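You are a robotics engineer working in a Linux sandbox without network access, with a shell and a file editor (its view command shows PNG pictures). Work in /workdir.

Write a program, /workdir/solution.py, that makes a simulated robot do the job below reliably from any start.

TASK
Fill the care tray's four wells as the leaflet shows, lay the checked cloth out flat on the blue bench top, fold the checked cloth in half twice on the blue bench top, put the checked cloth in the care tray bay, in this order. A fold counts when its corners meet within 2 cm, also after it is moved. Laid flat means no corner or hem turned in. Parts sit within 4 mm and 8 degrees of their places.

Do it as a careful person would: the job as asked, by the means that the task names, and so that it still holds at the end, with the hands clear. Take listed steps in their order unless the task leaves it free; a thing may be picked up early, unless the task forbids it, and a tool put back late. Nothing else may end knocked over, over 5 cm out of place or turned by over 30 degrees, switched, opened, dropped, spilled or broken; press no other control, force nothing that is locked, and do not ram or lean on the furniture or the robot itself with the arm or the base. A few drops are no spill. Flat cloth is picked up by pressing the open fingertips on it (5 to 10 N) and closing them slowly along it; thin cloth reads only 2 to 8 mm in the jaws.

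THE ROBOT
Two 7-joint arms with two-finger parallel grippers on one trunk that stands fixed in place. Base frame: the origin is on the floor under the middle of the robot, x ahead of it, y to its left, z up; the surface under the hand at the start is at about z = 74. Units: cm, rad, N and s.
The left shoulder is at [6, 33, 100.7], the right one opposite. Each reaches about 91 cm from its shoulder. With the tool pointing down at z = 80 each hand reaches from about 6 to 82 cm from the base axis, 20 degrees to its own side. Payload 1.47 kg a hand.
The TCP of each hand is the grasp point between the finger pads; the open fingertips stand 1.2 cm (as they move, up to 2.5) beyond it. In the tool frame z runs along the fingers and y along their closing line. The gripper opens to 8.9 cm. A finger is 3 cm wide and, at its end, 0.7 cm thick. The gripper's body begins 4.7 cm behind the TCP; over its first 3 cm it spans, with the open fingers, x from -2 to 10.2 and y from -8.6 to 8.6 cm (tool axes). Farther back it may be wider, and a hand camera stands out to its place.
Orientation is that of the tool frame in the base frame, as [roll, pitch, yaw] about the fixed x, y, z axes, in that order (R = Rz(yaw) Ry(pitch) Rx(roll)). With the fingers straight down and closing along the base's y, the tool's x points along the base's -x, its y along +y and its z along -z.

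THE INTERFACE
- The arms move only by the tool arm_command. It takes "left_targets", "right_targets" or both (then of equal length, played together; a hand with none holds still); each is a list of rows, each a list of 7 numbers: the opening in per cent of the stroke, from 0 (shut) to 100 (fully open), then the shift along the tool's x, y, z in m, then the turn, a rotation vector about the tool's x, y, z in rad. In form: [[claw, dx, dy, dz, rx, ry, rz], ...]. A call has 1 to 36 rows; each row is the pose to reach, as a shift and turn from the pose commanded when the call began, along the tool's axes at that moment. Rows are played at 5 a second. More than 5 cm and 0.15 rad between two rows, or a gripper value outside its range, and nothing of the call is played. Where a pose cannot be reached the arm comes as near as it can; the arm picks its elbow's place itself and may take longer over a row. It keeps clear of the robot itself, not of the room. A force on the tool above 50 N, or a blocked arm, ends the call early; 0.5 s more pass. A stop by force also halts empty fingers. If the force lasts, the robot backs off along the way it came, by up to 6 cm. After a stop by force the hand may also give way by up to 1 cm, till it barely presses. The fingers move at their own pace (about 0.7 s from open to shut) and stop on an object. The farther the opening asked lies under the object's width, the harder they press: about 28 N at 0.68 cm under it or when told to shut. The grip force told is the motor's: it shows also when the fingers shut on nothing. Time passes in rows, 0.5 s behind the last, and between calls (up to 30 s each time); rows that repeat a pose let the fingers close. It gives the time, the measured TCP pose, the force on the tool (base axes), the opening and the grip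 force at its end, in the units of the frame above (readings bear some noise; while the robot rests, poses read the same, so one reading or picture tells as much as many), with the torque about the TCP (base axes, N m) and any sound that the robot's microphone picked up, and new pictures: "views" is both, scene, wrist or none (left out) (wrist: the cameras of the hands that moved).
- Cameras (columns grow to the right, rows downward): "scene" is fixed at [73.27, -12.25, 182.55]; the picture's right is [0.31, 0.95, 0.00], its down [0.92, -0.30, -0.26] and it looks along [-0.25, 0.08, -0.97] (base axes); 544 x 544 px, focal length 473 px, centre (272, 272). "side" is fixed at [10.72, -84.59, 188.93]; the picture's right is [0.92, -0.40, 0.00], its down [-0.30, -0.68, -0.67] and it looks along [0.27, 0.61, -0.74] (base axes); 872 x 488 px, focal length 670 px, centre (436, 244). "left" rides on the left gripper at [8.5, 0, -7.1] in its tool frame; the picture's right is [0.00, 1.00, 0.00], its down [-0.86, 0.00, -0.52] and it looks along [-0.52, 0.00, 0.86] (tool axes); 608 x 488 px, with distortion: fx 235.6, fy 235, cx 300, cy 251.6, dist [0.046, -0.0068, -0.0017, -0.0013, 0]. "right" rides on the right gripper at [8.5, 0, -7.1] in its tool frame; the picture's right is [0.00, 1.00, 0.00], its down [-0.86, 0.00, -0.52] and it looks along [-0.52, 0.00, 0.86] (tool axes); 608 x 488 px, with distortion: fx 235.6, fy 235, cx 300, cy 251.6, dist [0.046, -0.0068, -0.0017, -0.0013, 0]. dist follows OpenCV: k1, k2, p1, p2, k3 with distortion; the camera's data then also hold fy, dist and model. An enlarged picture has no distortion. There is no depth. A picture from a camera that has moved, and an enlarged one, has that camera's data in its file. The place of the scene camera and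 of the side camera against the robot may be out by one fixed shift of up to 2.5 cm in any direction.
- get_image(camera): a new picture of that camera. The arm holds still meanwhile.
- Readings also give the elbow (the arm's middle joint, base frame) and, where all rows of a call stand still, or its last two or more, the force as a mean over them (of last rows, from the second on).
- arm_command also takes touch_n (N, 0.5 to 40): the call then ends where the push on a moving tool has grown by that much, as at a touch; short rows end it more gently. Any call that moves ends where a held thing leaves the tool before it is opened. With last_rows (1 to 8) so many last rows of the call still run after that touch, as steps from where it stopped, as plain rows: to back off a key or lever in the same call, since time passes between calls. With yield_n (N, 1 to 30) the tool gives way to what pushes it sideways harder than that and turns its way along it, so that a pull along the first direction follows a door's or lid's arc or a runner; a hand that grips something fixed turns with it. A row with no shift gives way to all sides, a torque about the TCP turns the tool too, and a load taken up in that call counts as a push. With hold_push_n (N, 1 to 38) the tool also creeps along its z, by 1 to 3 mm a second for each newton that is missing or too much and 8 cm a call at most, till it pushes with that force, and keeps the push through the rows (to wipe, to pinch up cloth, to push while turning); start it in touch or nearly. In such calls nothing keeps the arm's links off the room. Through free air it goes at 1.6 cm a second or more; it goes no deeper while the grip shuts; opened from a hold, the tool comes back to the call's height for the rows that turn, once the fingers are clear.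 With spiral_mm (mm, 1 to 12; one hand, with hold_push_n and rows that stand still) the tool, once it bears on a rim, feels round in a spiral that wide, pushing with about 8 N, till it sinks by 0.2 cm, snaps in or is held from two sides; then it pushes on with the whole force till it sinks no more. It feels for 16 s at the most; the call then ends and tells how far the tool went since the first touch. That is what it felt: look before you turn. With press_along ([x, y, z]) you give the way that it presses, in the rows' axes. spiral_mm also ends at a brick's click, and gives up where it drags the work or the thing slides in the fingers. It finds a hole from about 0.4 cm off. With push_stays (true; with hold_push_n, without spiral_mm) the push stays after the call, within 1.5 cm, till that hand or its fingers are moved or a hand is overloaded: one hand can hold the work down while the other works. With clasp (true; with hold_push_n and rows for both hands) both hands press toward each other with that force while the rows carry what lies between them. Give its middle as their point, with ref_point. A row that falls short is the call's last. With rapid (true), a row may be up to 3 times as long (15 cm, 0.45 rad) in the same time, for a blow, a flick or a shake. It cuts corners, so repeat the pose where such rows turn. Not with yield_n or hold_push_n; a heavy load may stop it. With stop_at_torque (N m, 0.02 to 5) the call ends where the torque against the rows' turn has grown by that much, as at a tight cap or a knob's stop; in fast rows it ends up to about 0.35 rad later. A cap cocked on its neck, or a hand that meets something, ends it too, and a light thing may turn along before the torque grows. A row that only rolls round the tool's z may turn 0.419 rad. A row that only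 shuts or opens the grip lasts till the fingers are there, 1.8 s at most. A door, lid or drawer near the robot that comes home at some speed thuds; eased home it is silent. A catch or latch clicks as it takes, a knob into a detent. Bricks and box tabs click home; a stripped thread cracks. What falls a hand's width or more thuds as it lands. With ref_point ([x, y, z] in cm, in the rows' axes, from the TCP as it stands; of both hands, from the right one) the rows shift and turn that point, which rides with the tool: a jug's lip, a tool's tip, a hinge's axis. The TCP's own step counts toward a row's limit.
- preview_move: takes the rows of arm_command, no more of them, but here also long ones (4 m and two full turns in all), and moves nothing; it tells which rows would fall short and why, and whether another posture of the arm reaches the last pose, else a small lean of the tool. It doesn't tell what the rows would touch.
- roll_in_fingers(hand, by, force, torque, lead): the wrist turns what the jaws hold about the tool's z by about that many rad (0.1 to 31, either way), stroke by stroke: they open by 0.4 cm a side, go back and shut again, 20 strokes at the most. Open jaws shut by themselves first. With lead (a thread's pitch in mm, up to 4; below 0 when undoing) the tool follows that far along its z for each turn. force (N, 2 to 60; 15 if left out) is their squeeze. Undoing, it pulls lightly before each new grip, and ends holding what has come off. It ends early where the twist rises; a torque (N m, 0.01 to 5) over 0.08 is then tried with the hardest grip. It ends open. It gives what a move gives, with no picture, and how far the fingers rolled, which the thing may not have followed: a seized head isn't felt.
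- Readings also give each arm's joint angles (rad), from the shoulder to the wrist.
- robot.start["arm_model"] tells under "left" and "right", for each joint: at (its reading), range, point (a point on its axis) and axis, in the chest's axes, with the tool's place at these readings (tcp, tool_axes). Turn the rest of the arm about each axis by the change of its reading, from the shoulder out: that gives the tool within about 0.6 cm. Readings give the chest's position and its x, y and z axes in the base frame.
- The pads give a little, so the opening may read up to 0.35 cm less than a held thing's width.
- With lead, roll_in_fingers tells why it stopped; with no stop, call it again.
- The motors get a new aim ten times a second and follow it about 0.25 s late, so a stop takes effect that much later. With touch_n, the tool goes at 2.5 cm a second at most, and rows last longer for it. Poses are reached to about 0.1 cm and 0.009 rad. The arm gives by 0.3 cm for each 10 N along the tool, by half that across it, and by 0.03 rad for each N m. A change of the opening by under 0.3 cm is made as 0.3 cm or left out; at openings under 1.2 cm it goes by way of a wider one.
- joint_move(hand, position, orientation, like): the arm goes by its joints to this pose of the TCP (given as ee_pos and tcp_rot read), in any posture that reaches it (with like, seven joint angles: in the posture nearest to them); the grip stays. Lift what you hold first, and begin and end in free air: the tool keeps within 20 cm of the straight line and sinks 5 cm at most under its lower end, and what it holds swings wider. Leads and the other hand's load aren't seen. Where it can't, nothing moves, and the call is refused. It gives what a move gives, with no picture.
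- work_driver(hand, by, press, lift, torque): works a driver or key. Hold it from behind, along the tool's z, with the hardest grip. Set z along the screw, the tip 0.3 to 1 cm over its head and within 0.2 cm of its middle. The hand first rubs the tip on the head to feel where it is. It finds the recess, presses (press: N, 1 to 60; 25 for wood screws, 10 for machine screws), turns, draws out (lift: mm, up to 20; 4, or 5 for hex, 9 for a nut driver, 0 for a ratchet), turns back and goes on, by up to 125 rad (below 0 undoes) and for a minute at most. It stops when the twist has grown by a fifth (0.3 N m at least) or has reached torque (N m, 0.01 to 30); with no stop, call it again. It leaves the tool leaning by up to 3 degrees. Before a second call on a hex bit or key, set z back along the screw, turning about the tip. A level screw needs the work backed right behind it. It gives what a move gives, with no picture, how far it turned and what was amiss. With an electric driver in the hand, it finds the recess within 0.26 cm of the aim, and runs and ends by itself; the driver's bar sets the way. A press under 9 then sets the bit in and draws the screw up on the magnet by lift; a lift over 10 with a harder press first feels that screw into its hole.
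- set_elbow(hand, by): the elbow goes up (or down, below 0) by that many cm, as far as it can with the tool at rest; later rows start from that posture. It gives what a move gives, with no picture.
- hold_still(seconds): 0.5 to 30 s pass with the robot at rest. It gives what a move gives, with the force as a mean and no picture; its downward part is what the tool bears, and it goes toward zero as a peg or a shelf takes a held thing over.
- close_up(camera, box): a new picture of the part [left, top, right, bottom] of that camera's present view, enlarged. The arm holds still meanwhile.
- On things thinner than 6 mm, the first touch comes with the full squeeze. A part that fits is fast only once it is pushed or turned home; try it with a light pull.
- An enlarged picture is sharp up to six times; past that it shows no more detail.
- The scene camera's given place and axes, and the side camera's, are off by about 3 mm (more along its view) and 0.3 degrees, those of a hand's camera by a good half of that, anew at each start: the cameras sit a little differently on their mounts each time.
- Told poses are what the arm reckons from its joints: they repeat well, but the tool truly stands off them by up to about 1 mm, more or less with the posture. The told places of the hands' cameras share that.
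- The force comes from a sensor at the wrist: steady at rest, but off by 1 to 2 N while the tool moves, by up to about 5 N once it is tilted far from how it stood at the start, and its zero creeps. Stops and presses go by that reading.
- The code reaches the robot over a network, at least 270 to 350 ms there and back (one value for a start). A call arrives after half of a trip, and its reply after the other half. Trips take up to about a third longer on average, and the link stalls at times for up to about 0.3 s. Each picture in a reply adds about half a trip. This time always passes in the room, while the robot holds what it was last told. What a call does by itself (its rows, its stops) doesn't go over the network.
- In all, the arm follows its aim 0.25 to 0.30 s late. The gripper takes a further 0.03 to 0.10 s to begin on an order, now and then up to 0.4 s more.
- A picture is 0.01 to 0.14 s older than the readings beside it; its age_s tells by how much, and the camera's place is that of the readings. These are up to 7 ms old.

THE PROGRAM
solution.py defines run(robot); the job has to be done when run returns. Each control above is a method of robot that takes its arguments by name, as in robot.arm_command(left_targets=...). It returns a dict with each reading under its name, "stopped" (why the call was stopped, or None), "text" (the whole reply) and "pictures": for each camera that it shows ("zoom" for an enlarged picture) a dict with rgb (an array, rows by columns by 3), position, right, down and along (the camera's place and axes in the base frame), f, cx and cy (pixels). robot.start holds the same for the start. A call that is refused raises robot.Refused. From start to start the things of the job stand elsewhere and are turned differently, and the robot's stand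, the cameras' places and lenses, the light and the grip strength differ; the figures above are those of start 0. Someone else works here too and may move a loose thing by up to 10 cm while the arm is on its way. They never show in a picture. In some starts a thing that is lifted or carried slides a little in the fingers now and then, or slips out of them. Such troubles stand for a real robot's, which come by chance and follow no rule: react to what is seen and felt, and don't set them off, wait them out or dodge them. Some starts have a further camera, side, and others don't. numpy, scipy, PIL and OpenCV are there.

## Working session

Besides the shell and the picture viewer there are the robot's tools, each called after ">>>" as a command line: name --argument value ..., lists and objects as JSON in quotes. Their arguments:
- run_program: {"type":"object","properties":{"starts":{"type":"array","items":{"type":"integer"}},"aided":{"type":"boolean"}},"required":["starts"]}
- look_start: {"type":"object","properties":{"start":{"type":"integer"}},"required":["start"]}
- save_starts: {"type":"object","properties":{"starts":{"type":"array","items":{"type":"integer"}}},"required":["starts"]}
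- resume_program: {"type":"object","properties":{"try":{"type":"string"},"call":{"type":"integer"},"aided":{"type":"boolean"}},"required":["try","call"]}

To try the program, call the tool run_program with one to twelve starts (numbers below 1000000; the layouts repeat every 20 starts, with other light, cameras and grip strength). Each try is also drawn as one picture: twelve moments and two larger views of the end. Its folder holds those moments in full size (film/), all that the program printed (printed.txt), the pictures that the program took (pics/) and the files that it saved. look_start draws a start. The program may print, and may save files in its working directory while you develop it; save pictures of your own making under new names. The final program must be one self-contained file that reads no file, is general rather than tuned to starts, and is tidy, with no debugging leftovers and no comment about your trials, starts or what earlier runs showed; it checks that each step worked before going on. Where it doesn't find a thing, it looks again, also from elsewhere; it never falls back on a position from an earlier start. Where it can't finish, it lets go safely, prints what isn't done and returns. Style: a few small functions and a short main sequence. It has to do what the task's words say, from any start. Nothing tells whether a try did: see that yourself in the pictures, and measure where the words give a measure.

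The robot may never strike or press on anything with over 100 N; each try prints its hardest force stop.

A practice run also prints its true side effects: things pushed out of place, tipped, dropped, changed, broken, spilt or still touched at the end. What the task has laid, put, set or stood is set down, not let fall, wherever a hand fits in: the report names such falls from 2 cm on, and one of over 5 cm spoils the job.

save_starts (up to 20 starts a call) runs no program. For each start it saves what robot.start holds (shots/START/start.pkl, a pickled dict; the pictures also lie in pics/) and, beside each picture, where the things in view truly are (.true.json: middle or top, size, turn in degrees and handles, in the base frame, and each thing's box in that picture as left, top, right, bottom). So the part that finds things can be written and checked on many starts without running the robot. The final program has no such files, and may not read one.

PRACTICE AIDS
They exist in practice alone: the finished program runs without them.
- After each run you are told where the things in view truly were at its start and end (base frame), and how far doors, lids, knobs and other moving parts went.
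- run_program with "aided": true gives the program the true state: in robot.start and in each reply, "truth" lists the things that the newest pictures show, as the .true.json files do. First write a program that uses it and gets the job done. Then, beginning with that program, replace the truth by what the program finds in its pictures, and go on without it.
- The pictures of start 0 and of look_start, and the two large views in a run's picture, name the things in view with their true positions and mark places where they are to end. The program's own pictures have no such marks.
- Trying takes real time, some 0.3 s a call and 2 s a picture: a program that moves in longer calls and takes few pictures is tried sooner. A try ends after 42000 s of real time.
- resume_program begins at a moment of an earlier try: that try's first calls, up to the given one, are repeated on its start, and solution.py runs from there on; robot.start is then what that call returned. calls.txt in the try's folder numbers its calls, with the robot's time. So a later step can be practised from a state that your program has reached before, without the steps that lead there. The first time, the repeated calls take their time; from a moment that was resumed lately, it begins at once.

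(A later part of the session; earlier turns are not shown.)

```bash
cd /workdir; cat src/m1_motion.py src/m2_view.py; cat dev/x49.py dev/t_prof.py dev/t_tip.py; cat dev/gaps.py; uptime; nproc
```

```text
class Trouble(Exception):
    """A step cannot be finished."""


class Undone(Exception):
    """The cloth has to be spread out again."""


# ---------------------------------------------------------------- geometry

def heading(angle):
    return np.array([np.cos(np.radians(angle)), np.sin(np.radians(angle))])


def angle_of(v):
    return float(np.degrees(np.arctan2(v[1], v[0])))


def wrap(angle, period=360):
    return (angle + period / 2) % period - period / 2


def length(v):
    return float(np.linalg.norm(v))


def unit(v):
    return np.asarray(v, float) / max(length(v), 1e-9)


def turned(points, angle):
    """Points in the plane, turned about the origin."""
    return np.asarray(points, float) @ np.array([heading(angle), heading(angle + 90)])


def bearing(hand, xy):
    """The direction in which a place lies from a hand's shoulder."""
    return angle_of(np.asarray(xy[:2]) - SHOULDER[hand][:2])


def spot(xy, height, yaw, grip, lean=(0, 0)):
    """A hand's pose: where its fingertips are, which way its camera side faces,
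    its opening in per cent, and by how much its fingers lean toward x and y."""
    return np.array([xy[0], xy[1], height, yaw, grip, lean[0], lean[1]], float)


def tool_pose(s):
    """The TCP's position and axes at a spot."""
    upright = Rotation.from_euler("xyz", [180, 0, s[3]], degrees=True)
    axes = (Rotation.from_rotvec([s[6], -s[5], 0], degrees=True) * upright).as_matrix()
    return np.array([s[0], s[1], BENCH_Z + s[2]]) - FINGERTIP * axes[:, 2], axes


def reach_left(hand, s, shifts=np.zeros((1, 2))):
    """How much of the arm's reach is to spare at a spot, for each of some shifts of it."""
    position, axes = tool_pose(s)
    arm = position + np.c_[shifts, np.zeros(len(shifts))] - 24.7 * axes[:, 2] - SHOULDER[hand]
    sideways = arm - np.outer(arm @ axes[:, 2], axes[:, 2])
    return 62.5 - np.linalg.norm(arm - 7.6 * sideways / np.linalg.norm(sideways, axis=1, keepdims=True), axis=1)


def reaching(hand, s, level=False):
    """The spot with its fingers leaning outward as far as the arm's reach needs; if level, both tips stay at one height."""
    s, outward = s.copy(), heading(bearing(hand, s))
    if level:
        outward = heading(s[3]) * np.sign(heading(s[3]) @ outward)
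    for _ in range(20 if level else 50):
        if reach_left(hand, s)[0] > 0:
            break
        s[5:] += outward
    return s


def posture(model, chest, position, axes):
    """Joint angles that reach a pose with the elbow up."""
    points = np.array(model["point"]) + chest
    joints = np.array(model["axis"])
    aim = np.radians(angle_of(position - points[0]))
    turn = wrap(np.arctan2(axes[1, 0], axes[0, 0]) - aim, 2 * np.pi)
    low, high = np.array(model["range"]).T + [[0.05], [-0.05]]

    def miss(q):
        tcp = np.array(model["tcp"]) + chest
        tool = np.array(model["tool_axes"]).T
        for i in reversed(range(7)):
            step = Rotation.from_rotvec(joints[i] * (q[i] - model["at"][i])).as_matrix()
            tcp, tool = points[i] + step @ (tcp - points[i]), step @ tool
        return np.r_[(tcp - position) / 30, Rotation.from_matrix(tool @ axes.T).as_rotvec(), 0.02 * q[2]]

    guess = np.array([aim, 0, 0, 1.6, 0, 1.5, -turn]) * [joints[0, 2], 1, 1, 1, 1, 1, joints[0, 2]]
    return optimize.least_squares(miss, np.clip(guess, low, high), bounds=(low, high)).x


# ---------------------------------------------------------------- moving

class Rig:
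    """The robot with its newest readings."""

    def __init__(self, robot):
        self.robot = robot
        self.now = robot.start
        self.lens_error = {h: np.zeros(3) for h in HANDS}
        self.grip = {h: round(100 * min(1, self.opening(h) / STROKE)) * (self.opening(h) > 1.2) for h in HANDS}

    def call(self, control, **arguments):
        reply = getattr(self.robot, control)(**arguments)
        if "left_ee_pos" in reply:
            self.now = reply
        return reply

    def opening(self, hand):
        return self.now[hand + "_opening"]

    def is_gripping(self, hand):
        return self.now[hand + "_finger_force"] > 2 and self.opening(hand) > 0.08

    def pose(self, hand):
        axes = Rotation.from_euler("xyz", self.now[hand + "_tcp_rot"]).as_matrix()
        return np.array(self.now[hand + "_ee_pos"], float), axes

    def at(self, hand):
        """The hand's present spot; its yaw tells how far the wrist is wound up."""
        position, axes = self.pose(hand)
        tip = position + FINGERTIP * axes[:, 2]
        lean = unit(axes[:2, 2]) * np.degrees(np.arccos(np.clip(-axes[2, 2], -1, 1)))
        yaw = angle_of(Rotation.from_rotvec([-lean[1], lean[0], 0], degrees=True).apply(axes[:, 0]))
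        wound = bearing(hand, tip) + SIDE[hand] * np.degrees(self.now[hand + "_joint angles"][6])
        return spot(tip, tip[2] - BENCH_Z, wound + wrap(yaw - wound), self.grip[hand], lean)

    def shifted(self, hand, by=(0, 0), up=0, grip=None):
        s = self.at(hand)
        s[:3] += [by[0], by[1], up]
        s[4] = s[4] if grip is None else grip
        return s

    def rows(self, paths):
        """Paths of spots as the robot takes them: as shifts and turns from where each hand is."""
        rows = {}
        for hand, path in paths.items():
            origin, frame = self.pose(hand)
            rows[hand + "_targets"] = [
                [float(grip), *(frame.T @ (position - origin) / 100).tolist(),
                 *Rotation.from_matrix(frame.T @ axes).as_rotvec().tolist()]
                for grip, position, axes in ((s[4], *tool_pose(s)) for s in path)]
        return rows

    def play(self, paths, **options):
        """Plays one spot a row. True if every hand got to its last one."""
        for first in range(0, len(next(iter(paths.values()))), 36):
            piece = {hand: path[first:first + 36] for hand, path in paths.items()}
            self.grip.update({hand: path[-1][4] for hand, path in piece.items()})
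            if self.call("arm_command", **self.rows(piece), **options)["stopped"]:
                return False
            if "hold_push_n" not in options and any(
                    length(self.pose(hand)[0] - tool_pose(path[-1])[0]) > 0.8 for hand, path in piece.items()):
                return False
        return True

    def paths(self, ways, step, turn):
        """Fills in between each hand's spots, keeping the hands in step with each other."""
        last = {hand: self.at(hand) for hand in ways}
        paths = {hand: [] for hand in ways}
        for targets in zip(*ways.values()):
            goal = {hand: reaching(hand, s) for hand, s in zip(ways, targets)}
            count = 1
            for hand, s in goal.items():
                s[3] = bearing(hand, s) + wrap(s[3] - bearing(hand, s))
                change = s - last[hand]
                count = max(count, length(change[:3]) / step, (abs(change[3]) + length(change[5:])) / turn)
            shares = np.linspace(0, 1, int(np.ceil(count)) + 1)[1:]
            for hand, s in goal.items():
                paths[hand] += [last[hand] + share * (s - last[hand]) for share in shares]
            last = goal
        return paths

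    def move(self, ways, step=4.0, rest=0, **options):
        """Takes each hand through its list of spots."""
        return self.play({hand: path + path[-1:] * rest for hand, path in self.paths(ways, step, 7.5).items()}, **options)

    def can_move(self, ways):
        try:
            reply = self.call("preview_move", **self.rows(self.paths(ways, 40, 60)))
        except self.robot.Refused as e:
            if DEBUG: print('   preview refused', str(e)[:150])
            return False
        if DEBUG: print('   preview', reply['text'][:260].replace('\n', ' '))
        return not any("short" in name for name in reply)

    def swing(self, hand, s):
        """Takes a hand to a spot by its joints, which also brings the elbow back up."""
        position, axes = tool_pose(reaching(hand, s))
        like = posture(self.robot.start["arm_model"][hand], np.array(self.now["chest position"]), position, axes)
        try:
            self.call("joint_move", hand=hand, position=position.tolist(), like=like.tolist(),
                      orientation=Rotation.from_matrix(axes).as_euler("xyz").tolist())
        except self.robot.Refused:
            return False
        return self.grip[hand] == s[4] or self.move({hand: [s]})


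# ---------------------------------------------------------------- looking

def tints(rgb):
    red, green, blue = np.moveaxis(np.log(rgb + 6), -1, 0)
    return np.stack([red - blue, green - (red + blue) / 2, (red + green + blue) / 3], axis=-1)


def ramp(values, low, high):
    """Rises from 0 at low to 1 at high."""
    return np.clip((values - low) / (high - low), 0, 1)


class View:
    """An enlarged picture together with its camera."""

    def __init__(self, picture, shift=(0, 0, 0)):
        self.rgb = picture["rgb"].astype(np.float32)
        self.eye = np.array(picture["position"]) - [0, 0, BENCH_Z] + shift
        self.axes = np.array([picture[name] for name in ("right", "down", "along")])
        self.focus, self.middle = picture["f"], np.array([picture["cx"], picture["cy"]])
        seen = tints(self.rgb[::4, ::4]).reshape(-1, 3)
        plain = (np.abs(seen[:, 1]) < 0.09) & (seen[:, 2] > 3.3)
        blue = seen[plain & (seen[:, 0] < np.clip(np.median(seen[:, 0]) + 0.08, -0.03, 0.2))]
        self.bench = np.median(blue if len(blue) else seen, axis=0)

    def colours(self, xy, height):
        """The colours seen at a grid of places; black where the picture ends."""
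        points = np.concatenate([xy, np.broadcast_to(height, xy.shape[:2])[..., None]], axis=2)
        local = (points - self.eye) @ self.axes.T
        pixels = self.middle + self.focus * local[..., :2] / np.maximum(local[..., 2:], 1e-3) - 0.5
        return cv2.remap(self.rgb, pixels.astype(np.float32), None, cv2.INTER_LINEAR)

    def tints(self, xy, height):
        """Warmth, greenness and lightness at a grid of places, each against the bench's."""
        return np.moveaxis(tints(self.colours(xy, height)) - self.bench, 2, 0)


def grid(centre, reach, cell):
    """A square grid of places round a centre: rows run along x, columns along y."""
    line = cell * np.arange(-round(reach / cell), round(reach / cell) + 1)
    return np.stack(np.meshgrid(line, line, indexing="ij"), axis=2) + centre


def cell_of(places):
    return places[1, 0, 0] - places[0, 0, 0]


def snapshot(rig, hand, centre, reach, height=0):
    """An enlarged picture of a round patch, from where the hand is."""
    position, axes = rig.pose(hand)
    rim = np.array([[*(centre + reach * heading(a)), BENCH_Z + height] for a in range(0, 360, 15)])
    local = ((rim - position) @ axes - LENS) @ LENS_AXES.T
    lens = rig.robot.start["pictures"][hand]
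    pixels = [lens["cx"], lens["cy"]] + lens["f"] * local[:, :2] / np.maximum(local[:, 2:], 1)
    size = np.array(lens["rgb"].shape[1::-1])
    box = np.r_[np.clip(pixels.min(0), 0, size - 40), np.clip(pixels.max(0), 40, size)]
    picture = rig.call("close_up", camera=hand, box=box.astype(int).tolist())["pictures"]["zoom"]
    return View(picture, axes @ rig.lens_error[hand])


def vantage(xy, height, yaw, grip, tilt=0):
    """The spot that puts a hand's camera straight over a place; a tilt turns it to face down."""
    s = spot(xy, height, yaw, grip, tilt * heading(yaw))
    position, axes = tool_pose(s)
    s[:2] += xy - (position + axes @ LENS)[:2]
    return s


def circle(radius, centre=(0, 0)):
    """An outline as rows of a point and the normal there."""
    return np.array([[*(centre + radius * heading(a)), *heading(a)] for a in np.arange(0, 360, 1.0)])


def oblong(half, centre=(0, 0)):
    return np.array([[*(centre + half * (n + along * n[::-1])), *n] for n in np.array([[1, 0], [0, 1], [-1, 0], [0, -1]])
                     for along in np.linspace(-1, 1, 250)])


def edge_match(view, outline, height, places, turn=0):
    """For each place of a grid, the share of an outline, laid round it, that runs along edges in the picture."""
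    outline = turned(outline.reshape(-1, 2), turn).reshape(-1, 4)
    cell = cell_of(places)
    margin = int(np.abs(outline[:, :2]).max() / cell) + 4
    wider = grid(places.mean((0, 1)), (len(places) // 2 + margin) * cell, cell)
    tones = np.log(cv2.GaussianBlur(view.colours(wider, height), (0, 0), 1) + 6)
    tones += 1.5 * (tones - tones.mean(2, keepdims=True))
    gx, gy = np.gradient(tones, axis=(0, 1))
    tensor = np.stack([gx * gx, gx * gy, gy * gy]).mean(3)
    tensor /= tensor[0] + tensor[2] + 0.04 ** 2
    nx, ny = outline[:, 2:].T
    rows, columns = np.round(outline[:, :2].T / cell).astype(int) + margin
    score = 0
    for layer, weights in zip(tensor, (nx * nx - ny * ny, 4 * nx * ny, ny * ny - nx * nx)):
        kernel = np.zeros((2 * margin + 1,) * 2, np.float32)
        np.add.at(kernel, (rows, columns), weights / len(outline))
        score = score + cv2.matchTemplate(layer, kernel, cv2.TM_CCORR)
    return score


def peak(score, places):
    """The best place, as the middle of the top of the score's highest hill, and its score."""
    best = np.unravel_index(np.argmax(score), score.shape)
    hills = ndimage.label(score >= score[best] - 0.1 * abs(score[best]))[0]
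    return places[hills == hills[best]].mean(0), float(score[best])
import pickle
S=[]
def shoot(rig,T,cloth,which,tag,insets=(14,)):
    corners=cloth.oblong()[0]
    for i in which:
        corner=corners[i]; inward=unit(unit(corners[i-1]-corner)+unit(corners[i-3]-corner))
        hand,other=handiest(corner+14*inward); park(rig,other)
        for inset in insets:
            views=[]
            for aside in (-13,13):
                eye=corner+turned((inset,aside),angle_of(inward))
                tilt=np.clip(length(eye-SHOULDER[hand][:2])-12,15,31)
                ok=rig.swing(hand,vantage(eye,35,bearing(hand,eye),100,tilt))
                v=snapshot(rig,hand,corner+3*inward,8); views.append(dict(v.__dict__,rgb=v.rgb.astype('u1')))
                if not ok: say('noswing')
            S.append(dict(tag=tag,corner=corner,inward=inward,v=views,true=K(rig),inset=inset)); pickle.dump(S,open('stereo.pkl','wb'))
def near(rig,cloth): return int(np.argmin(np.linalg.norm(cloth.oblong()[0]-K(rig)[:,:2].mean(0),axis=1)))
def run(robot):
    rig,T=begin(robot); T.cloth=K(rig)[:,:2].mean(0); k=K(rig); say(k)
    cloth=look_at_cloth(rig,T); side=angle_of(cloth.centre-k[:,:2].mean(0)); say('side',round(side))
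    shoot(rig,T,cloth,np.argsort(cloth.oblong()[0]@heading(side))[:2],'f1')
    try:
        cloth=look_at_cloth(rig,T)
        cloth,side=fold(rig,T,cloth,side); st(rig,'f2'); shoot(rig,T,cloth,[near(rig,cloth)],'f2')
        stow(rig,T,cloth,side); st(rig,'bay'); cloth=look_at_cloth(rig,T); shoot(rig,T,cloth,[near(rig,cloth)],'bay',(14,20))
    except Undone as e: st(rig,str(e))
import sys; sys.path.insert(0,'/workdir/dev')
from look1 import *
import glob
from PIL import Image
def score(views,corner,inward):
    d=np.arange(-0.6,6,.05); a=np.arange(-1.5,1.5,.05); hs=np.arange(-1,4.5,.05)
    pl=corner+turned(np.stack(np.meshgrid(d,a,indexing='ij'),2),angle_of(inward)); M=[]
    for h in hs:
        A,B=(np.log(v.colours(pl,h)+8) for v in views); A,B=A-A.mean(1,keepdims=True),B-B.mean(1,keepdims=True)
        f=lambda x: ndimage.gaussian_filter1d(x.mean((1,2)),2.5)
        M.append(f(2*A*B)/(f(A*A+B*B)+0.002))
    return d,hs,np.array(M)
if __name__=='__main__':
    ims=[]
    for r in sys.argv[1:]:
        for s in pickle.load(open(glob.glob(f'/workdir/runs/{r}*/stereo.pkl')[0],'rb')):
            views=list(map(mk,s['v'])); c,u=s['corner'],s['inward']
            pl=c+turned(np.stack(np.meshgrid(np.arange(-2,6,.025),np.arange(-4,4,.025),indexing='ij'),2),angle_of(u))
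            for v in views:
                im=np.ascontiguousarray(v.colours(pl,0.3+0.6*(s['tag']=='bay')).astype('u1')); cv2.putText(im,r+s['tag']+str(s['inset']),(3,18),0,.6,(255,255,0),2); ims.append(im)
            d,hs,M=score(views,c,u); im=cv2.resize(cv2.applyColorMap((np.clip(M,0,1)**3*255).astype('u1'),cv2.COLORMAP_INFERNO)[::-1,:,::-1],(320,320)).copy()
            px=lambda dd,h:(int((dd+.6)/6.6*320),int(320-(h+1)/5.5*320))
            for j in range(0,len(d),2):
                if M[:,j].max()>.7: cv2.circle(im,px(d[j],hs[M[:,j].argmax()]),1,(0,0,255),-1)
            for h in range(4): cv2.line(im,px(-.6,h),px(-.2,h),(255,255,255),1)
            for k in s['true']: cv2.circle(im,px((k[:2]-c)@u,k[2]-74),4,(0,255,0),1)
            ims.append(im); print(r,s['tag'],hs[M.argmax(0)][12::10].round(2).tolist(),M.max(0)[12::10].round(2).tolist())
    sheet(ims,6,280)
import sys; sys.path.insert(0,'/workdir/dev')
from look1 import *
import glob
from multiprocessing import Pool
def tip_height(views,corner,inward,level,show=None):
    local=grid((6,0),8,.05); places=corner+turned(local,angle_of(inward))
    def tones(view,xy,h): return np.dstack(view.tints(xy,level+h))*np.float32([1,2,.3])
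    a,b=(tones(v,places[110:270,80:240],0) for v in views)
    fit=cv2.matchTemplate(b,a[20:-20,20:-20],cv2.TM_CCOEFF_NORMED)
    shift=turned(0.05*(np.array(np.unravel_index(fit.argmax(),fit.shape))-20),angle_of(inward))
    near=places[20:130,100:221]; loc=local[20:130,100:221]; hs=np.arange(-1,3,.1)
    cost=np.array([cv2.GaussianBlur((cv2.GaussianBlur(tones(views[0],near,h)-tones(views[1],near+shift,h),(0,0),1.5)**2).sum(2),(0,0),SIG) for h in hs])
    H=hs[cost.argmin(0)]; sure=(cost.min(0)+EPS<RAT*cost[hs<0.5].min(0))&(np.abs(loc[...,1])<loc[...,0])&(loc[...,0]<2.7)
    out=np.sort(np.where(sure,H,0).ravel())[-N]
    if show is not None:
        show+= [cv2.resize(v.colours(near,level).astype('u1'),(240,220)) for v in views]
        im=cv2.applyColorMap(np.clip((H+1)/4*255,0,255).astype('u1'),cv2.COLORMAP_TURBO)[...,::-1]*np.where(sure,1,.4)[...,None]
        im=cv2.resize(im.astype('u1'),(240,220),interpolation=0); cv2.putText(im,'%.1f'%out,(3,18),0,.6,(255,255,255),2); show.append(im)
    return out
SIG,EPS,RAT,N=5,0.002,0.4,30
def one(p):
    v=list(map(mk,p['v'])); cl=Cloth(v[0],grid(p['centre'],26,.1),Tray(*p['tray']),0); c=cl.oblong()[0]; k=p['true']; out=[]
    if p['name']=='126_214:664': k=np.array([[49.8, 13.9, 74.1], [49.3, 13.3, 76.5], [50.3, 14.7, 74.2], [50.5, 14.0, 74.1]])
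    if k is None: return out
    for i in range(4):
        n=np.linalg.norm(k[:,:2]-c[i],axis=1)<4
        if n.any(): out.append((round(k[n,2].max()-74,1),p['kind'],round(tip_height(v,c[i],unit(unit(c[i-1]-c[i])+unit(c[i-3]-c[i])),0.1+0.2*p['kind']),1),p['name']))
    return out
if __name__=='__main__':
    ims=[]
    for r in sys.argv[1:]:
        if r=='low':
            R=sorted(sum(Pool(2).map(one,pickle.load(open('/workdir/view/pairs.pkl','rb'))),[])); print(len(R),[x for x in R if x[0]>0.9 or x[2]>0]); continue
        for s in pickle.load(open(glob.glob(f'/workdir/runs/{r}*/stereo.pkl')[0],'rb')):
            k=s['true']; n=np.linalg.norm(k[:,:2]-s['corner'],axis=1)<4
            print(r,s['tag'],s['inset'],'true',round(k[n,2].max()-74,1),'meas %.1f'%tip_height(list(map(mk,s['v'])),s['corner'],s['inward'],dict(f1=.3,f2=.5,bay=1.1,f0=.1)[s['tag']],ims))
    sheet(ims,6,260)
import sys, numpy as np
from itertools import combinations
for line in sys.stdin:
    if not line.strip(): continue
    n, c = line.split(None, 1)
    c = np.array(eval(c))
    print(n, 'max 3D %.2f' % max(np.linalg.norm(a-b) for a,b in combinations(c,2)), 'max xy %.2f' % max(np.linalg.norm((a-b)[:2]) for a,b in combinations(c,2)))
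 03:38:47 up 19:46,  0 users,  load average: 0.47, 0.14, 0.05
2
```

>>> run_program --starts '[192,193,194,195,196,197,199,218,220,221,222,223]'

```text
start 192: the program ran to its end; ended at 1922 s after 728 calls; force stops 1, the hardest at 71 N; side effects: none; picture: runs/139_start192/film.png
truly, at the start (base frame, cm): flax oil bottle middle [68.7, -9.5, 78.9], turned 19.0 degrees; wax tin middle [58.5, 9.5, 75.7], turned 89.0 degrees; scouring salt jar middle [51.5, 5.1, 77.5], turned -132.0 degrees; pot brush middle [69.7, -21.5, 77.5], turned 146.0 degrees; checked cloth middle [61.8, 43.9, 75.7], its own corners [[56.5, 47.4, 74.1], [48.9, 40.8, 74.7], [69.8, 44.6, 74.1], [68.5, 54.7, 74.1]], 31% lying open; blue bench top top [63.0, 10.0, 74.0], turned -90.0 degrees; care tray bay top [43.6, -23.0, 74.6], turned -90.0 degrees; care tray middle [46.6, -23.0, 75.4], turned -90.0 degrees; leaflet middle [85.9, -20.0, 87.3], turned -90.0 degrees
truly, at the end (base frame, cm): flax oil bottle middle [57.5, -14.6, 80.3], turned 19.0 degrees; wax tin middle [57.5, -20.3, 77.1], turned 9.0 degrees; scouring salt jar middle [57.5, -25.8, 78.9], turned -131.0 degrees; pot brush middle [57.5, -31.2, 78.9], turned 145.0 degrees; checked cloth middle [43.4, -22.6, 75.1], its own corners [[51.1, -14.3, 75.1], [50.7, -14.5, 74.9], [51.5, -14.8, 76.4], [50.9, -14.3, 75.2]], 26% lying open; blue bench top top [63.0, 10.0, 74.0], turned -90.0 degrees; care tray bay top [43.6, -23.0, 74.6], turned -90.0 degrees; care tray middle [46.6, -23.0, 75.4], turned -90.0 degrees
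Done: the wells are filled and the folded cloth lies in the bay.

start 193: the program ran to its end; ended at 872 s after 349 calls; force stops 0; side effects: none; picture: runs/139_start193/film.png
truly, at the start (base frame, cm): flax oil bottle middle [73.5, -32.8, 78.9], turned -6.0 degrees; wax tin middle [67.4, -1.1, 75.7], turned -171.0 degrees; scouring salt jar middle [57.5, 4.4, 77.5], turned -148.0 degrees; pot brush middle [74.3, -18.9, 77.5], turned -163.0 degrees; checked cloth middle [59.9, 40.5, 75.8], its own corners [[54.8, 44.2, 74.1], [47.3, 38.9, 74.8], [66.5, 37.4, 74.1], [67.5, 50.1, 74.2]], 29% lying open; blue bench top top [68.0, 10.0, 74.0], turned -90.0 degrees; care tray bay top [48.5, -23.0, 74.6], turned -90.0 degrees; care tray middle [51.6, -23.0, 75.4], turned -90.0 degrees; leaflet middle [90.8, -16.5, 87.3], turned -90.0 degrees
truly, at the end (base frame, cm): flax oil bottle middle [62.5, -14.8, 80.3], turned -7.0 degrees; wax tin middle [62.5, -20.2, 77.1], turned 151.0 degrees; scouring salt jar middle [62.5, -25.9, 78.9], turned -144.0 degrees; pot brush middle [62.6, -31.1, 78.9], turned -155.0 degrees; checked cloth middle [48.4, -22.5, 75.0], its own corners [[56.4, -14.7, 74.7], [56.1, -14.7, 76.2], [56.3, -14.6, 74.8], [55.9, -14.5, 74.8]], 26% lying open; blue bench top top [68.0, 10.0, 74.0], turned -90.0 degrees; care tray bay top [48.5, -23.0, 74.6], turned -90.0 degrees; care tray middle [51.6, -23.0, 75.4], turned -90.0 degrees
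Done: the wells are filled and the folded cloth lies in the bay.

start 194: the program ran to its end; ended at 553 s after 237 calls; force stops 0; side effects: none; picture: runs/139_start194/film.png
truly, at the start (base frame, cm): flax oil bottle middle [65.8, -35.6, 78.9], turned -26.0 degrees; wax tin middle [60.5, -18.3, 75.7], turned -52.0 degrees; scouring salt jar middle [64.8, -49.4, 77.5], turned 51.0 degrees; pot brush middle [66.2, -27.4, 77.5], turned -119.0 degrees; checked cloth middle [49.0, 21.6, 75.9], its own corners [[45.1, 26.1, 74.1], [38.6, 19.4, 75.3], [56.1, 23.6, 74.1], [57.4, 30.6, 74.2]], 24% lying open; blue bench top top [58.0, -5.0, 74.0], turned -90.0 degrees; care tray bay top [38.5, -38.0, 74.6], turned -90.0 degrees; care tray middle [41.6, -38.0, 75.4], turned -90.0 degrees; leaflet middle [80.9, -35.0, 87.3], turned -90.0 degrees
truly, at the end (base frame, cm): flax oil bottle middle [52.4, -29.7, 80.3], turned 17.0 degrees; wax tin middle [52.4, -35.2, 77.1], turned 152.0 degrees; scouring salt jar middle [52.4, -41.0, 78.9], turned 57.0 degrees; pot brush middle [52.5, -46.2, 78.9], turned -59.0 degrees; checked cloth middle [38.6, -37.6, 75.0], its own corners [[31.3, -29.2, 74.8], [31.2, -29.4, 74.7], [30.5, -29.3, 75.4], [30.8, -29.2, 75.1]], 26% lying open; blue bench top top [58.0, -5.0, 74.0], turned -90.0 degrees; care tray bay top [38.5, -38.0, 74.6], turned -90.0 degrees; care tray middle [41.6, -38.0, 75.4], turned -90.0 degrees
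Done: the wells are filled and the folded cloth lies in the bay.

start 195: the program ran to its end; ended at 730 s after 315 calls; force stops 0; side effects: none; picture: runs/139_start195/film.png
truly, at the start (base frame, cm): flax oil bottle middle [71.7, -16.9, 78.9], turned -38.0 degrees; wax tin middle [71.6, 1.9, 75.7], turned -160.0 degrees; scouring salt jar middle [73.5, -24.1, 77.5], turned -94.0 degrees; pot brush middle [73.0, -32.9, 77.5], turned -25.0 degrees; checked cloth middle [54.7, 46.0, 75.8], its own corners [[47.7, 47.4, 74.1], [45.6, 38.4, 74.8], [60.8, 50.8, 74.1], [57.3, 58.6, 74.3]], 27% lying open; blue bench top top [68.0, 10.0, 74.0], turned -90.0 degrees; care tray bay top [48.6, -23.0, 74.6], turned -90.0 degrees; pizza box lid flap middle [55.0, -94.4, 74.1], turned to 0.0 degrees (shut 90.0, open 0.0)
truly, at the end (base frame, cm): flax oil bottle middle [62.5, -14.8, 80.3], turned -42.0 degrees; wax tin middle [62.4, -20.2, 77.1], turned -117.0 degrees; scouring salt jar middle [62.5, -25.8, 78.9], turned -91.0 degrees; pot brush middle [62.4, -31.1, 78.9], turned -26.0 degrees; checked cloth middle [48.0, -22.9, 75.0], its own corners [[56.0, -14.9, 74.7], [54.6, -14.3, 75.3], [55.1, -14.1, 75.2], [55.8, -14.8, 74.8]], 26% lying open; blue bench top top [68.0, 10.0, 74.0], turned -90.0 degrees; care tray bay top [48.5, -23.0, 74.6], turned -90.0 degrees; care tray middle [51.6, -23.0, 75.4], turned -90.0 degrees
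truly, parts that move: pizza box lid flap turns from 90 (shut) to 0 (open) degrees: 0 at the start, 0 to 0 on the way, 0 at the end
Done: the wells are filled and the folded cloth lies in the bay.

start 196: the program ran to its end; ended at 1317 s after 531 calls; force stops 0; side effects: none; picture: runs/139_start196/film.png
truly, at the start (base frame, cm): flax oil bottle middle [62.7, -53.4, 78.9], turned -92.0 degrees; wax tin middle [70.2, -21.3, 75.7], turned -35.0 degrees; scouring salt jar middle [73.4, -40.7, 77.5], turned 75.0 degrees; pot brush middle [71.9, -33.2, 77.5], turned 45.0 degrees; checked cloth middle [55.4, 29.1, 75.6], its own corners [[51.5, 32.3, 74.1], [43.6, 29.0, 75.2], [61.8, 28.1, 74.1], [64.4, 37.7, 74.3]], 27% lying open; blue bench top top [68.0, -5.0, 74.0], turned -90.0 degrees; care tray bay top [48.5, -38.0, 74.6], turned -90.0 degrees
truly, at the end (base frame, cm): flax oil bottle middle [62.5, -29.9, 80.3], turned -93.0 degrees; wax tin middle [62.5, -35.3, 77.1], turned -126.0 degrees; scouring salt jar middle [62.5, -40.9, 78.9], turned 71.0 degrees; pot brush middle [62.5, -46.3, 78.9], turned 34.0 degrees; checked cloth middle [47.4, -38.7, 75.1], its own corners [[54.2, -29.6, 75.6], [53.7, -29.8, 74.9], [53.2, -29.5, 74.8], [54.0, -29.6, 74.7]], 26% lying open; blue bench top top [68.0, -5.0, 74.0], turned -90.0 degrees; care tray bay top [48.5, -38.0, 74.6], turned -90.0 degrees; care tray middle [51.6, -38.0, 75.4], turned -90.0 degrees
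Done: the wells are filled and the folded cloth lies in the bay.

start 197: the program ran to its end; ended at 593 s after 248 calls; force stops 0; side effects: none; picture: runs/139_start197/film.png
truly, at the start (base frame, cm): flax oil bottle middle [67.9, -46.8, 78.9], turned -32.0 degrees; wax tin middle [68.1, -21.4, 75.7], turned -21.0 degrees; scouring salt jar middle [67.8, -31.3, 77.5], turned -122.0 degrees; pot brush middle [67.3, -1.7, 77.5], turned -2.0 degrees; checked cloth middle [48.3, 26.1, 75.8], its own corners [[45.8, 30.2, 74.1], [37.9, 27.8, 75.6], [54.4, 24.2, 74.1], [57.2, 31.8, 74.1]], 24% lying open; blue bench top top [63.0, 0.0, 74.0], turned -90.0 degrees; care tray bay top [43.5, -33.0, 74.6], turned -90.0 degrees
truly, at the end (base frame, cm): flax oil bottle middle [57.5, -24.8, 80.3], turned -29.0 degrees; wax tin middle [57.4, -30.3, 77.1], turned 139.0 degrees; scouring salt jar middle [57.5, -35.9, 78.9], turned -123.0 degrees; pot brush middle [57.4, -41.1, 78.9], turned 1.0 degrees; checked cloth middle [43.3, -32.5, 75.0], its own corners [[51.1, -24.6, 74.7], [50.6, -24.8, 75.2], [51.1, -24.2, 75.1], [50.9, -24.1, 74.9]], 26% lying open; blue bench top top [63.0, 0.0, 74.0], turned -90.0 degrees; care tray bay top [43.5, -33.0, 74.6], turned -90.0 degrees; care tray middle [46.6, -33.0, 75.4], turned -90.0 degrees
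Done: the wells are filled and the folded cloth lies in the bay.

start 199: the program ran to its end; ended at 1858 s after 722 calls; force stops 0; side effects: none; picture: runs/139_start199/film.png
truly, at the start (base frame, cm): flax oil bottle middle [61.1, -17.9, 78.9], turned -168.0 degrees; wax tin middle [51.5, 2.6, 75.7], turned -166.0 degrees; scouring salt jar middle [61.0, -25.8, 77.5], turned 122.0 degrees; pot brush middle [60.5, -9.3, 77.5], turned 4.0 degrees; checked cloth middle [50.3, 42.5, 75.8], its own corners [[46.0, 46.9, 74.1], [38.4, 42.2, 75.3], [55.3, 41.5, 74.1], [60.0, 50.5, 74.6]], 26% lying open; blue bench top top [58.0, 10.0, 74.0], turned -90.0 degrees; care tray bay top [38.5, -23.0, 74.6], turned -90.0 degrees; pizza box lid flap middle [45.0, -94.5, 74.1], turned to 0.0 degrees (shut 90.0, open 0.0)
truly, at the end (base frame, cm): flax oil bottle middle [52.5, -14.8, 80.3], turned -163.0 degrees; wax tin middle [52.4, -20.2, 77.1], turned -146.0 degrees; scouring salt jar middle [52.5, -26.0, 78.9], turned 45.0 degrees; pot brush middle [52.3, -31.2, 78.9], turned -80.0 degrees; checked cloth middle [38.6, -22.6, 75.0], its own corners [[46.6, -15.0, 74.7], [46.6, -15.1, 75.1], [46.5, -14.4, 74.8], [46.1, -14.5, 74.8]], 26% lying open; blue bench top top [58.0, 10.0, 74.0], turned -90.0 degrees; care tray bay top [38.5, -23.0, 74.6], turned -90.0 degrees; care tray middle [41.6, -23.0, 75.4], turned -90.0 degrees
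truly, parts that move: pizza box lid flap turns from 90 (shut) to 0 (open) degrees: 0 at the start, 0 to 0 on the way, 0 at the end
Done: the wells are filled and the folded cloth lies in the bay.

start 218: the program ran to its end; ended at 1447 s after 565 calls; force stops 0; side effects: none; picture: runs/139_start218/film.png
truly, at the start (base frame, cm): flax oil bottle middle [55.9, -57.5, 78.9], turned 161.0 degrees; wax tin middle [53.2, -23.1, 75.7], turned 21.0 degrees; scouring salt jar middle [59.1, -49.4, 77.5], turned -178.0 degrees; pot brush middle [61.5, -9.0, 77.5], turned -175.0 degrees; checked cloth middle [41.6, 27.5, 75.8], its own corners [[38.5, 32.4, 74.1], [30.9, 29.7, 75.2], [48.1, 27.5, 74.9], [52.6, 33.6, 74.1]], 25% lying open; blue bench top top [53.0, -10.0, 74.0], turned -90.0 degrees; care tray bay top [33.6, -43.0, 74.6], turned -90.0 degrees; care tray middle [36.6, -43.0, 75.4], turned -90.0 degrees
truly, at the end (base frame, cm): flax oil bottle middle [47.5, -34.8, 80.3], turned 147.0 degrees; wax tin middle [47.5, -40.3, 77.1], turned -22.0 degrees; scouring salt jar middle [47.5, -45.9, 78.9], turned -106.0 degrees; pot brush middle [47.6, -51.1, 78.9], turned -178.0 degrees; checked cloth middle [32.5, -43.2, 75.0], its own corners [[24.8, -35.0, 74.8], [24.8, -35.2, 74.7], [24.0, -35.5, 75.1], [24.6, -35.2, 74.9]], 27% lying open; blue bench top top [53.0, -10.0, 74.0], turned -90.0 degrees; care tray bay top [33.6, -43.0, 74.6], turned -90.0 degrees; care tray middle [36.6, -43.0, 75.4], turned -90.0 degrees; leaflet middle [75.7, -46.7, 87.3], turned -90.0 degrees
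Done: the wells are filled and the folded cloth lies in the bay.

start 220: the program ran to its end; ended at 615 s after 251 calls; force stops 0; side effects: none; picture: runs/139_start220/film.png
truly, at the start (base frame, cm): flax oil bottle middle [57.7, -36.8, 78.9], turned -12.0 degrees; wax tin middle [56.4, -3.4, 75.7], turned 177.0 degrees; scouring salt jar middle [47.9, -3.6, 77.5], turned -53.0 degrees; pot brush middle [53.1, -12.7, 77.5], turned 180.0 degrees; checked cloth middle [46.1, 40.6, 75.6], its own corners [[41.1, 45.5, 74.1], [33.6, 39.7, 74.9], [54.0, 40.8, 74.1], [52.5, 50.4, 74.1]], 29% lying open; blue bench top top [53.0, 5.0, 74.0], turned -90.0 degrees; care tray bay top [33.5, -28.0, 74.6], turned -90.0 degrees; care tray middle [36.6, -28.0, 75.4], turned -90.0 degrees; leaflet middle [75.8, -27.3, 87.3], turned -89.0 degrees
truly, at the end (base frame, cm): flax oil bottle middle [47.9, -19.8, 80.3], turned -10.0 degrees; wax tin middle [47.6, -25.2, 77.1], turned 47.0 degrees; scouring salt jar middle [47.6, -30.8, 78.9], turned -59.0 degrees; pot brush middle [47.5, -36.1, 78.9], turned 57.0 degrees; checked cloth middle [34.2, -27.3, 75.0], its own corners [[42.9, -19.8, 75.7], [41.9, -19.2, 75.2], [41.9, -19.2, 75.0], [41.9, -19.5, 74.7]], 27% lying open; blue bench top top [53.0, 5.0, 74.0], turned -90.0 degrees; care tray bay top [33.7, -27.6, 74.6], turned -91.0 degrees; care tray middle [36.8, -27.7, 75.4], turned -91.0 degrees; leaflet middle [75.8, -27.3, 87.3], turned -89.0 degrees
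Done: the wells are filled and the folded cloth lies in the bay.

start 221: the program ran to its end; ended at 3708 s after 1446 calls; force stops 0; side effects: none; picture: runs/139_start221/film.png
truly, at the start (base frame, cm): flax oil bottle middle [58.6, -4.9, 78.9], turned -87.0 degrees; wax tin middle [47.1, -9.7, 75.7], turned -107.0 degrees; scouring salt jar middle [55.4, -44.1, 77.5], turned 109.0 degrees; pot brush middle [59.6, -28.4, 77.5], turned 105.0 degrees; checked cloth middle [46.2, 34.8, 75.7], its own corners [[42.7, 39.3, 74.1], [34.9, 35.6, 74.7], [52.8, 34.6, 74.7], [55.0, 43.1, 74.1]], 28% lying open; blue bench top top [53.0, 5.0, 74.0], turned -90.0 degrees; care tray bay top [33.5, -28.0, 74.6], turned -90.0 degrees; care tray middle [36.6, -28.0, 75.4], turned -90.0 degrees; leaflet middle [75.9, -28.8, 87.3], turned -90.0 degrees
truly, at the end (base frame, cm): flax oil bottle middle [47.4, -19.7, 80.3], turned -85.0 degrees; wax tin middle [47.4, -25.3, 77.1], turned 123.0 degrees; scouring salt jar middle [47.4, -30.8, 78.9], turned 112.0 degrees; pot brush middle [47.4, -36.2, 78.9], turned 110.0 degrees; checked cloth middle [33.5, -28.0, 75.1], its own corners [[41.9, -20.7, 75.8], [41.4, -20.9, 74.7], [41.3, -19.9, 74.8], [41.5, -20.0, 75.0]], 27% lying open; blue bench top top [53.0, 5.0, 74.0], turned -90.0 degrees; care tray bay top [33.5, -28.0, 74.6], turned -90.0 degrees; care tray middle [36.6, -28.0, 75.4], turned -90.0 degrees; leaflet middle [75.9, -28.8, 87.3], turned -90.0 degrees
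Done: the wells are filled and the folded cloth lies in the bay.

start 222: the program ran to its end; ended at 1803 s after 748 calls; force stops 0; side effects: none; picture: runs/139_start222/film.png
truly, at the start (base frame, cm): flax oil bottle middle [59.7, -39.8, 78.9], turned 18.0 degrees; wax tin middle [56.9, 8.3, 75.7], turned 19.0 degrees; scouring salt jar middle [65.5, -24.8, 77.5], turned 177.0 degrees; pot brush middle [59.8, -3.4, 77.5], turned -91.0 degrees; checked cloth middle [58.6, 44.3, 75.7], its own corners [[53.2, 51.0, 74.1], [46.3, 44.6, 75.2], [68.2, 44.4, 74.1], [64.5, 54.7, 74.1]], 28% lying open; blue bench top top [63.0, 10.0, 74.0], turned -90.0 degrees; care tray bay top [43.5, -23.0, 74.6], turned -90.0 degrees; care tray middle [46.6, -23.0, 75.4], turned -90.0 degrees; leaflet middle [82.7, -29.0, 87.3], turned -92.0 degrees
truly, at the end (base frame, cm): flax oil bottle middle [57.5, -14.7, 80.3], turned 14.0 degrees; wax tin middle [57.6, -20.2, 77.1], turned -80.0 degrees; scouring salt jar middle [57.5, -25.9, 78.9], turned -121.0 degrees; pot brush middle [57.6, -31.0, 78.9], turned -149.0 degrees; checked cloth middle [43.4, -23.1, 75.0], its own corners [[51.4, -15.2, 75.8], [51.9, -16.0, 74.9], [51.7, -15.3, 74.9], [50.7, -15.4, 75.0]], 27% lying open; blue bench top top [63.0, 10.0, 74.0], turned -90.0 degrees; care tray bay top [43.6, -23.0, 74.6], turned -90.0 degrees; care tray middle [46.6, -23.0, 75.4], turned -90.0 degrees
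Done: the wells are filled and the folded cloth lies in the bay.

start 223: the program ran to its end; ended at 1146 s after 460 calls; force stops 0; side effects: none; picture: runs/139_start223/film.png
truly, at the start (base frame, cm): flax oil bottle middle [66.1, -22.9, 78.9], turned -64.0 degrees; wax tin middle [69.4, -8.2, 75.7], turned 157.0 degrees; scouring salt jar middle [65.4, -45.6, 77.5], turned -87.0 degrees; pot brush middle [64.6, -38.9, 77.5], turned -122.0 degrees; checked cloth middle [44.5, 33.4, 75.7], its own corners [[41.4, 37.7, 74.1], [33.1, 35.7, 74.9], [51.4, 32.4, 74.1], [55.0, 39.3, 74.1]], 27% lying open; blue bench top top [58.0, 0.0, 74.0], turned -90.0 degrees; care tray bay top [38.5, -33.0, 74.6], turned -90.0 degrees; care tray middle [41.6, -33.0, 75.4], turned -90.0 degrees
truly, at the end (base frame, cm): flax oil bottle middle [52.5, -24.8, 80.3], turned -63.0 degrees; wax tin middle [52.5, -30.2, 77.1], turned 176.0 degrees; scouring salt jar middle [52.5, -35.8, 78.9], turned -85.0 degrees; pot brush middle [52.5, -41.3, 78.9], turned 163.0 degrees; checked cloth middle [37.8, -32.5, 75.0], its own corners [[30.0, -24.5, 74.9], [30.4, -24.3, 75.3], [30.2, -24.0, 75.0], [30.6, -24.0, 74.9]], 26% lying open; blue bench top top [58.0, 0.0, 74.0], turned -90.0 degrees; care tray bay top [38.5, -33.0, 74.6], turned -90.0 degrees; care tray middle [41.6, -33.0, 75.4], turned -90.0 degrees
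Done: the wells are filled and the folded cloth lies in the bay.
```

```bash
cd /workdir; python3 dev/gaps.py <<'E'
192 [[51.1, -14.3, 75.1], [50.7, -14.5, 74.9], [51.5, -14.8, 76.4], [50.9, -14.3, 75.2]]
193 [[56.4, -14.7, 74.7], [56.1, -14.7, 76.2], [56.3, -14.6, 74.8], [55.9, -14.5, 74.8]]
194 [[31.3, -29.2, 74.8], [31.2, -29.4, 74.7], [30.5, -29.3, 75.4], [30.8, -29.2, 75.1]]
195 [[56.0, -14.9, 74.7], [54.6, -14.3, 75.3], [55.1, -14.1, 75.2], [55.8, -14.8, 74.8]]
196 [[54.2, -29.6, 75.6], [53.7, -29.8, 74.9], [53.2, -29.5, 74.8], [54.0, -29.6, 74.7]]
197 [[51.1, -24.6, 74.7], [50.6, -24.8, 75.2], [51.1, -24.2, 75.1], [50.9, -24.1, 74.9]]
199 [[46.6, -15.0, 74.7], [46.6, -15.1, 75.1], [46.5, -14.4, 74.8], [46.1, -14.5, 74.8]]
218 [[24.8, -35.0, 74.8], [24.8, -35.2, 74.7], [24.0, -35.5, 75.1], [24.6, -35.2, 74.9]]
220 [[42.9, -19.8, 75.7], [41.9, -19.2, 75.2], [41.9, -19.2, 75.0], [41.9, -19.5, 74.7]]
221 [[41.9, -20.7, 75.8], [41.4, -20.9, 74.7], [41.3, -19.9, 74.8], [41.5, -20.0, 75.0]]
222 [[51.4, -15.2, 75.8], [51.9, -16.0, 74.9], [51.7, -15.3, 74.9], [50.7, -15.4, 75.0]]
223 [[30.0, -24.5, 74.9], [30.4, -24.3, 75.3], [30.2, -24.0, 75.0], [30.6, -24.0, 74.9]]
E
ls runs/139_start192; grep -n -i -B6 -A6 -E "force|stop" runs/139_start192/calls.txt | cut -c1-260 | head -80
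```

```text
192 max 3D 1.73 max xy 0.85
193 max 3D 1.53 max xy 0.54
194 max 3D 1.00 max xy 0.81
195 max 3D 1.64 max xy 1.52
196 max 3D 1.28 max xy 1.00
197 max 3D 0.82 max xy 0.78
199 max 3D 0.84 max xy 0.78
218 max 3D 0.99 max xy 0.94
220 max 3D 1.45 max xy 1.17
221 max 3D 1.41 max xy 1.00
222 max 3D 1.35 max xy 1.34
223 max 3D 0.78 max xy 0.78
calls.txt
film
film.png
pics
printed.txt
solution.py
```

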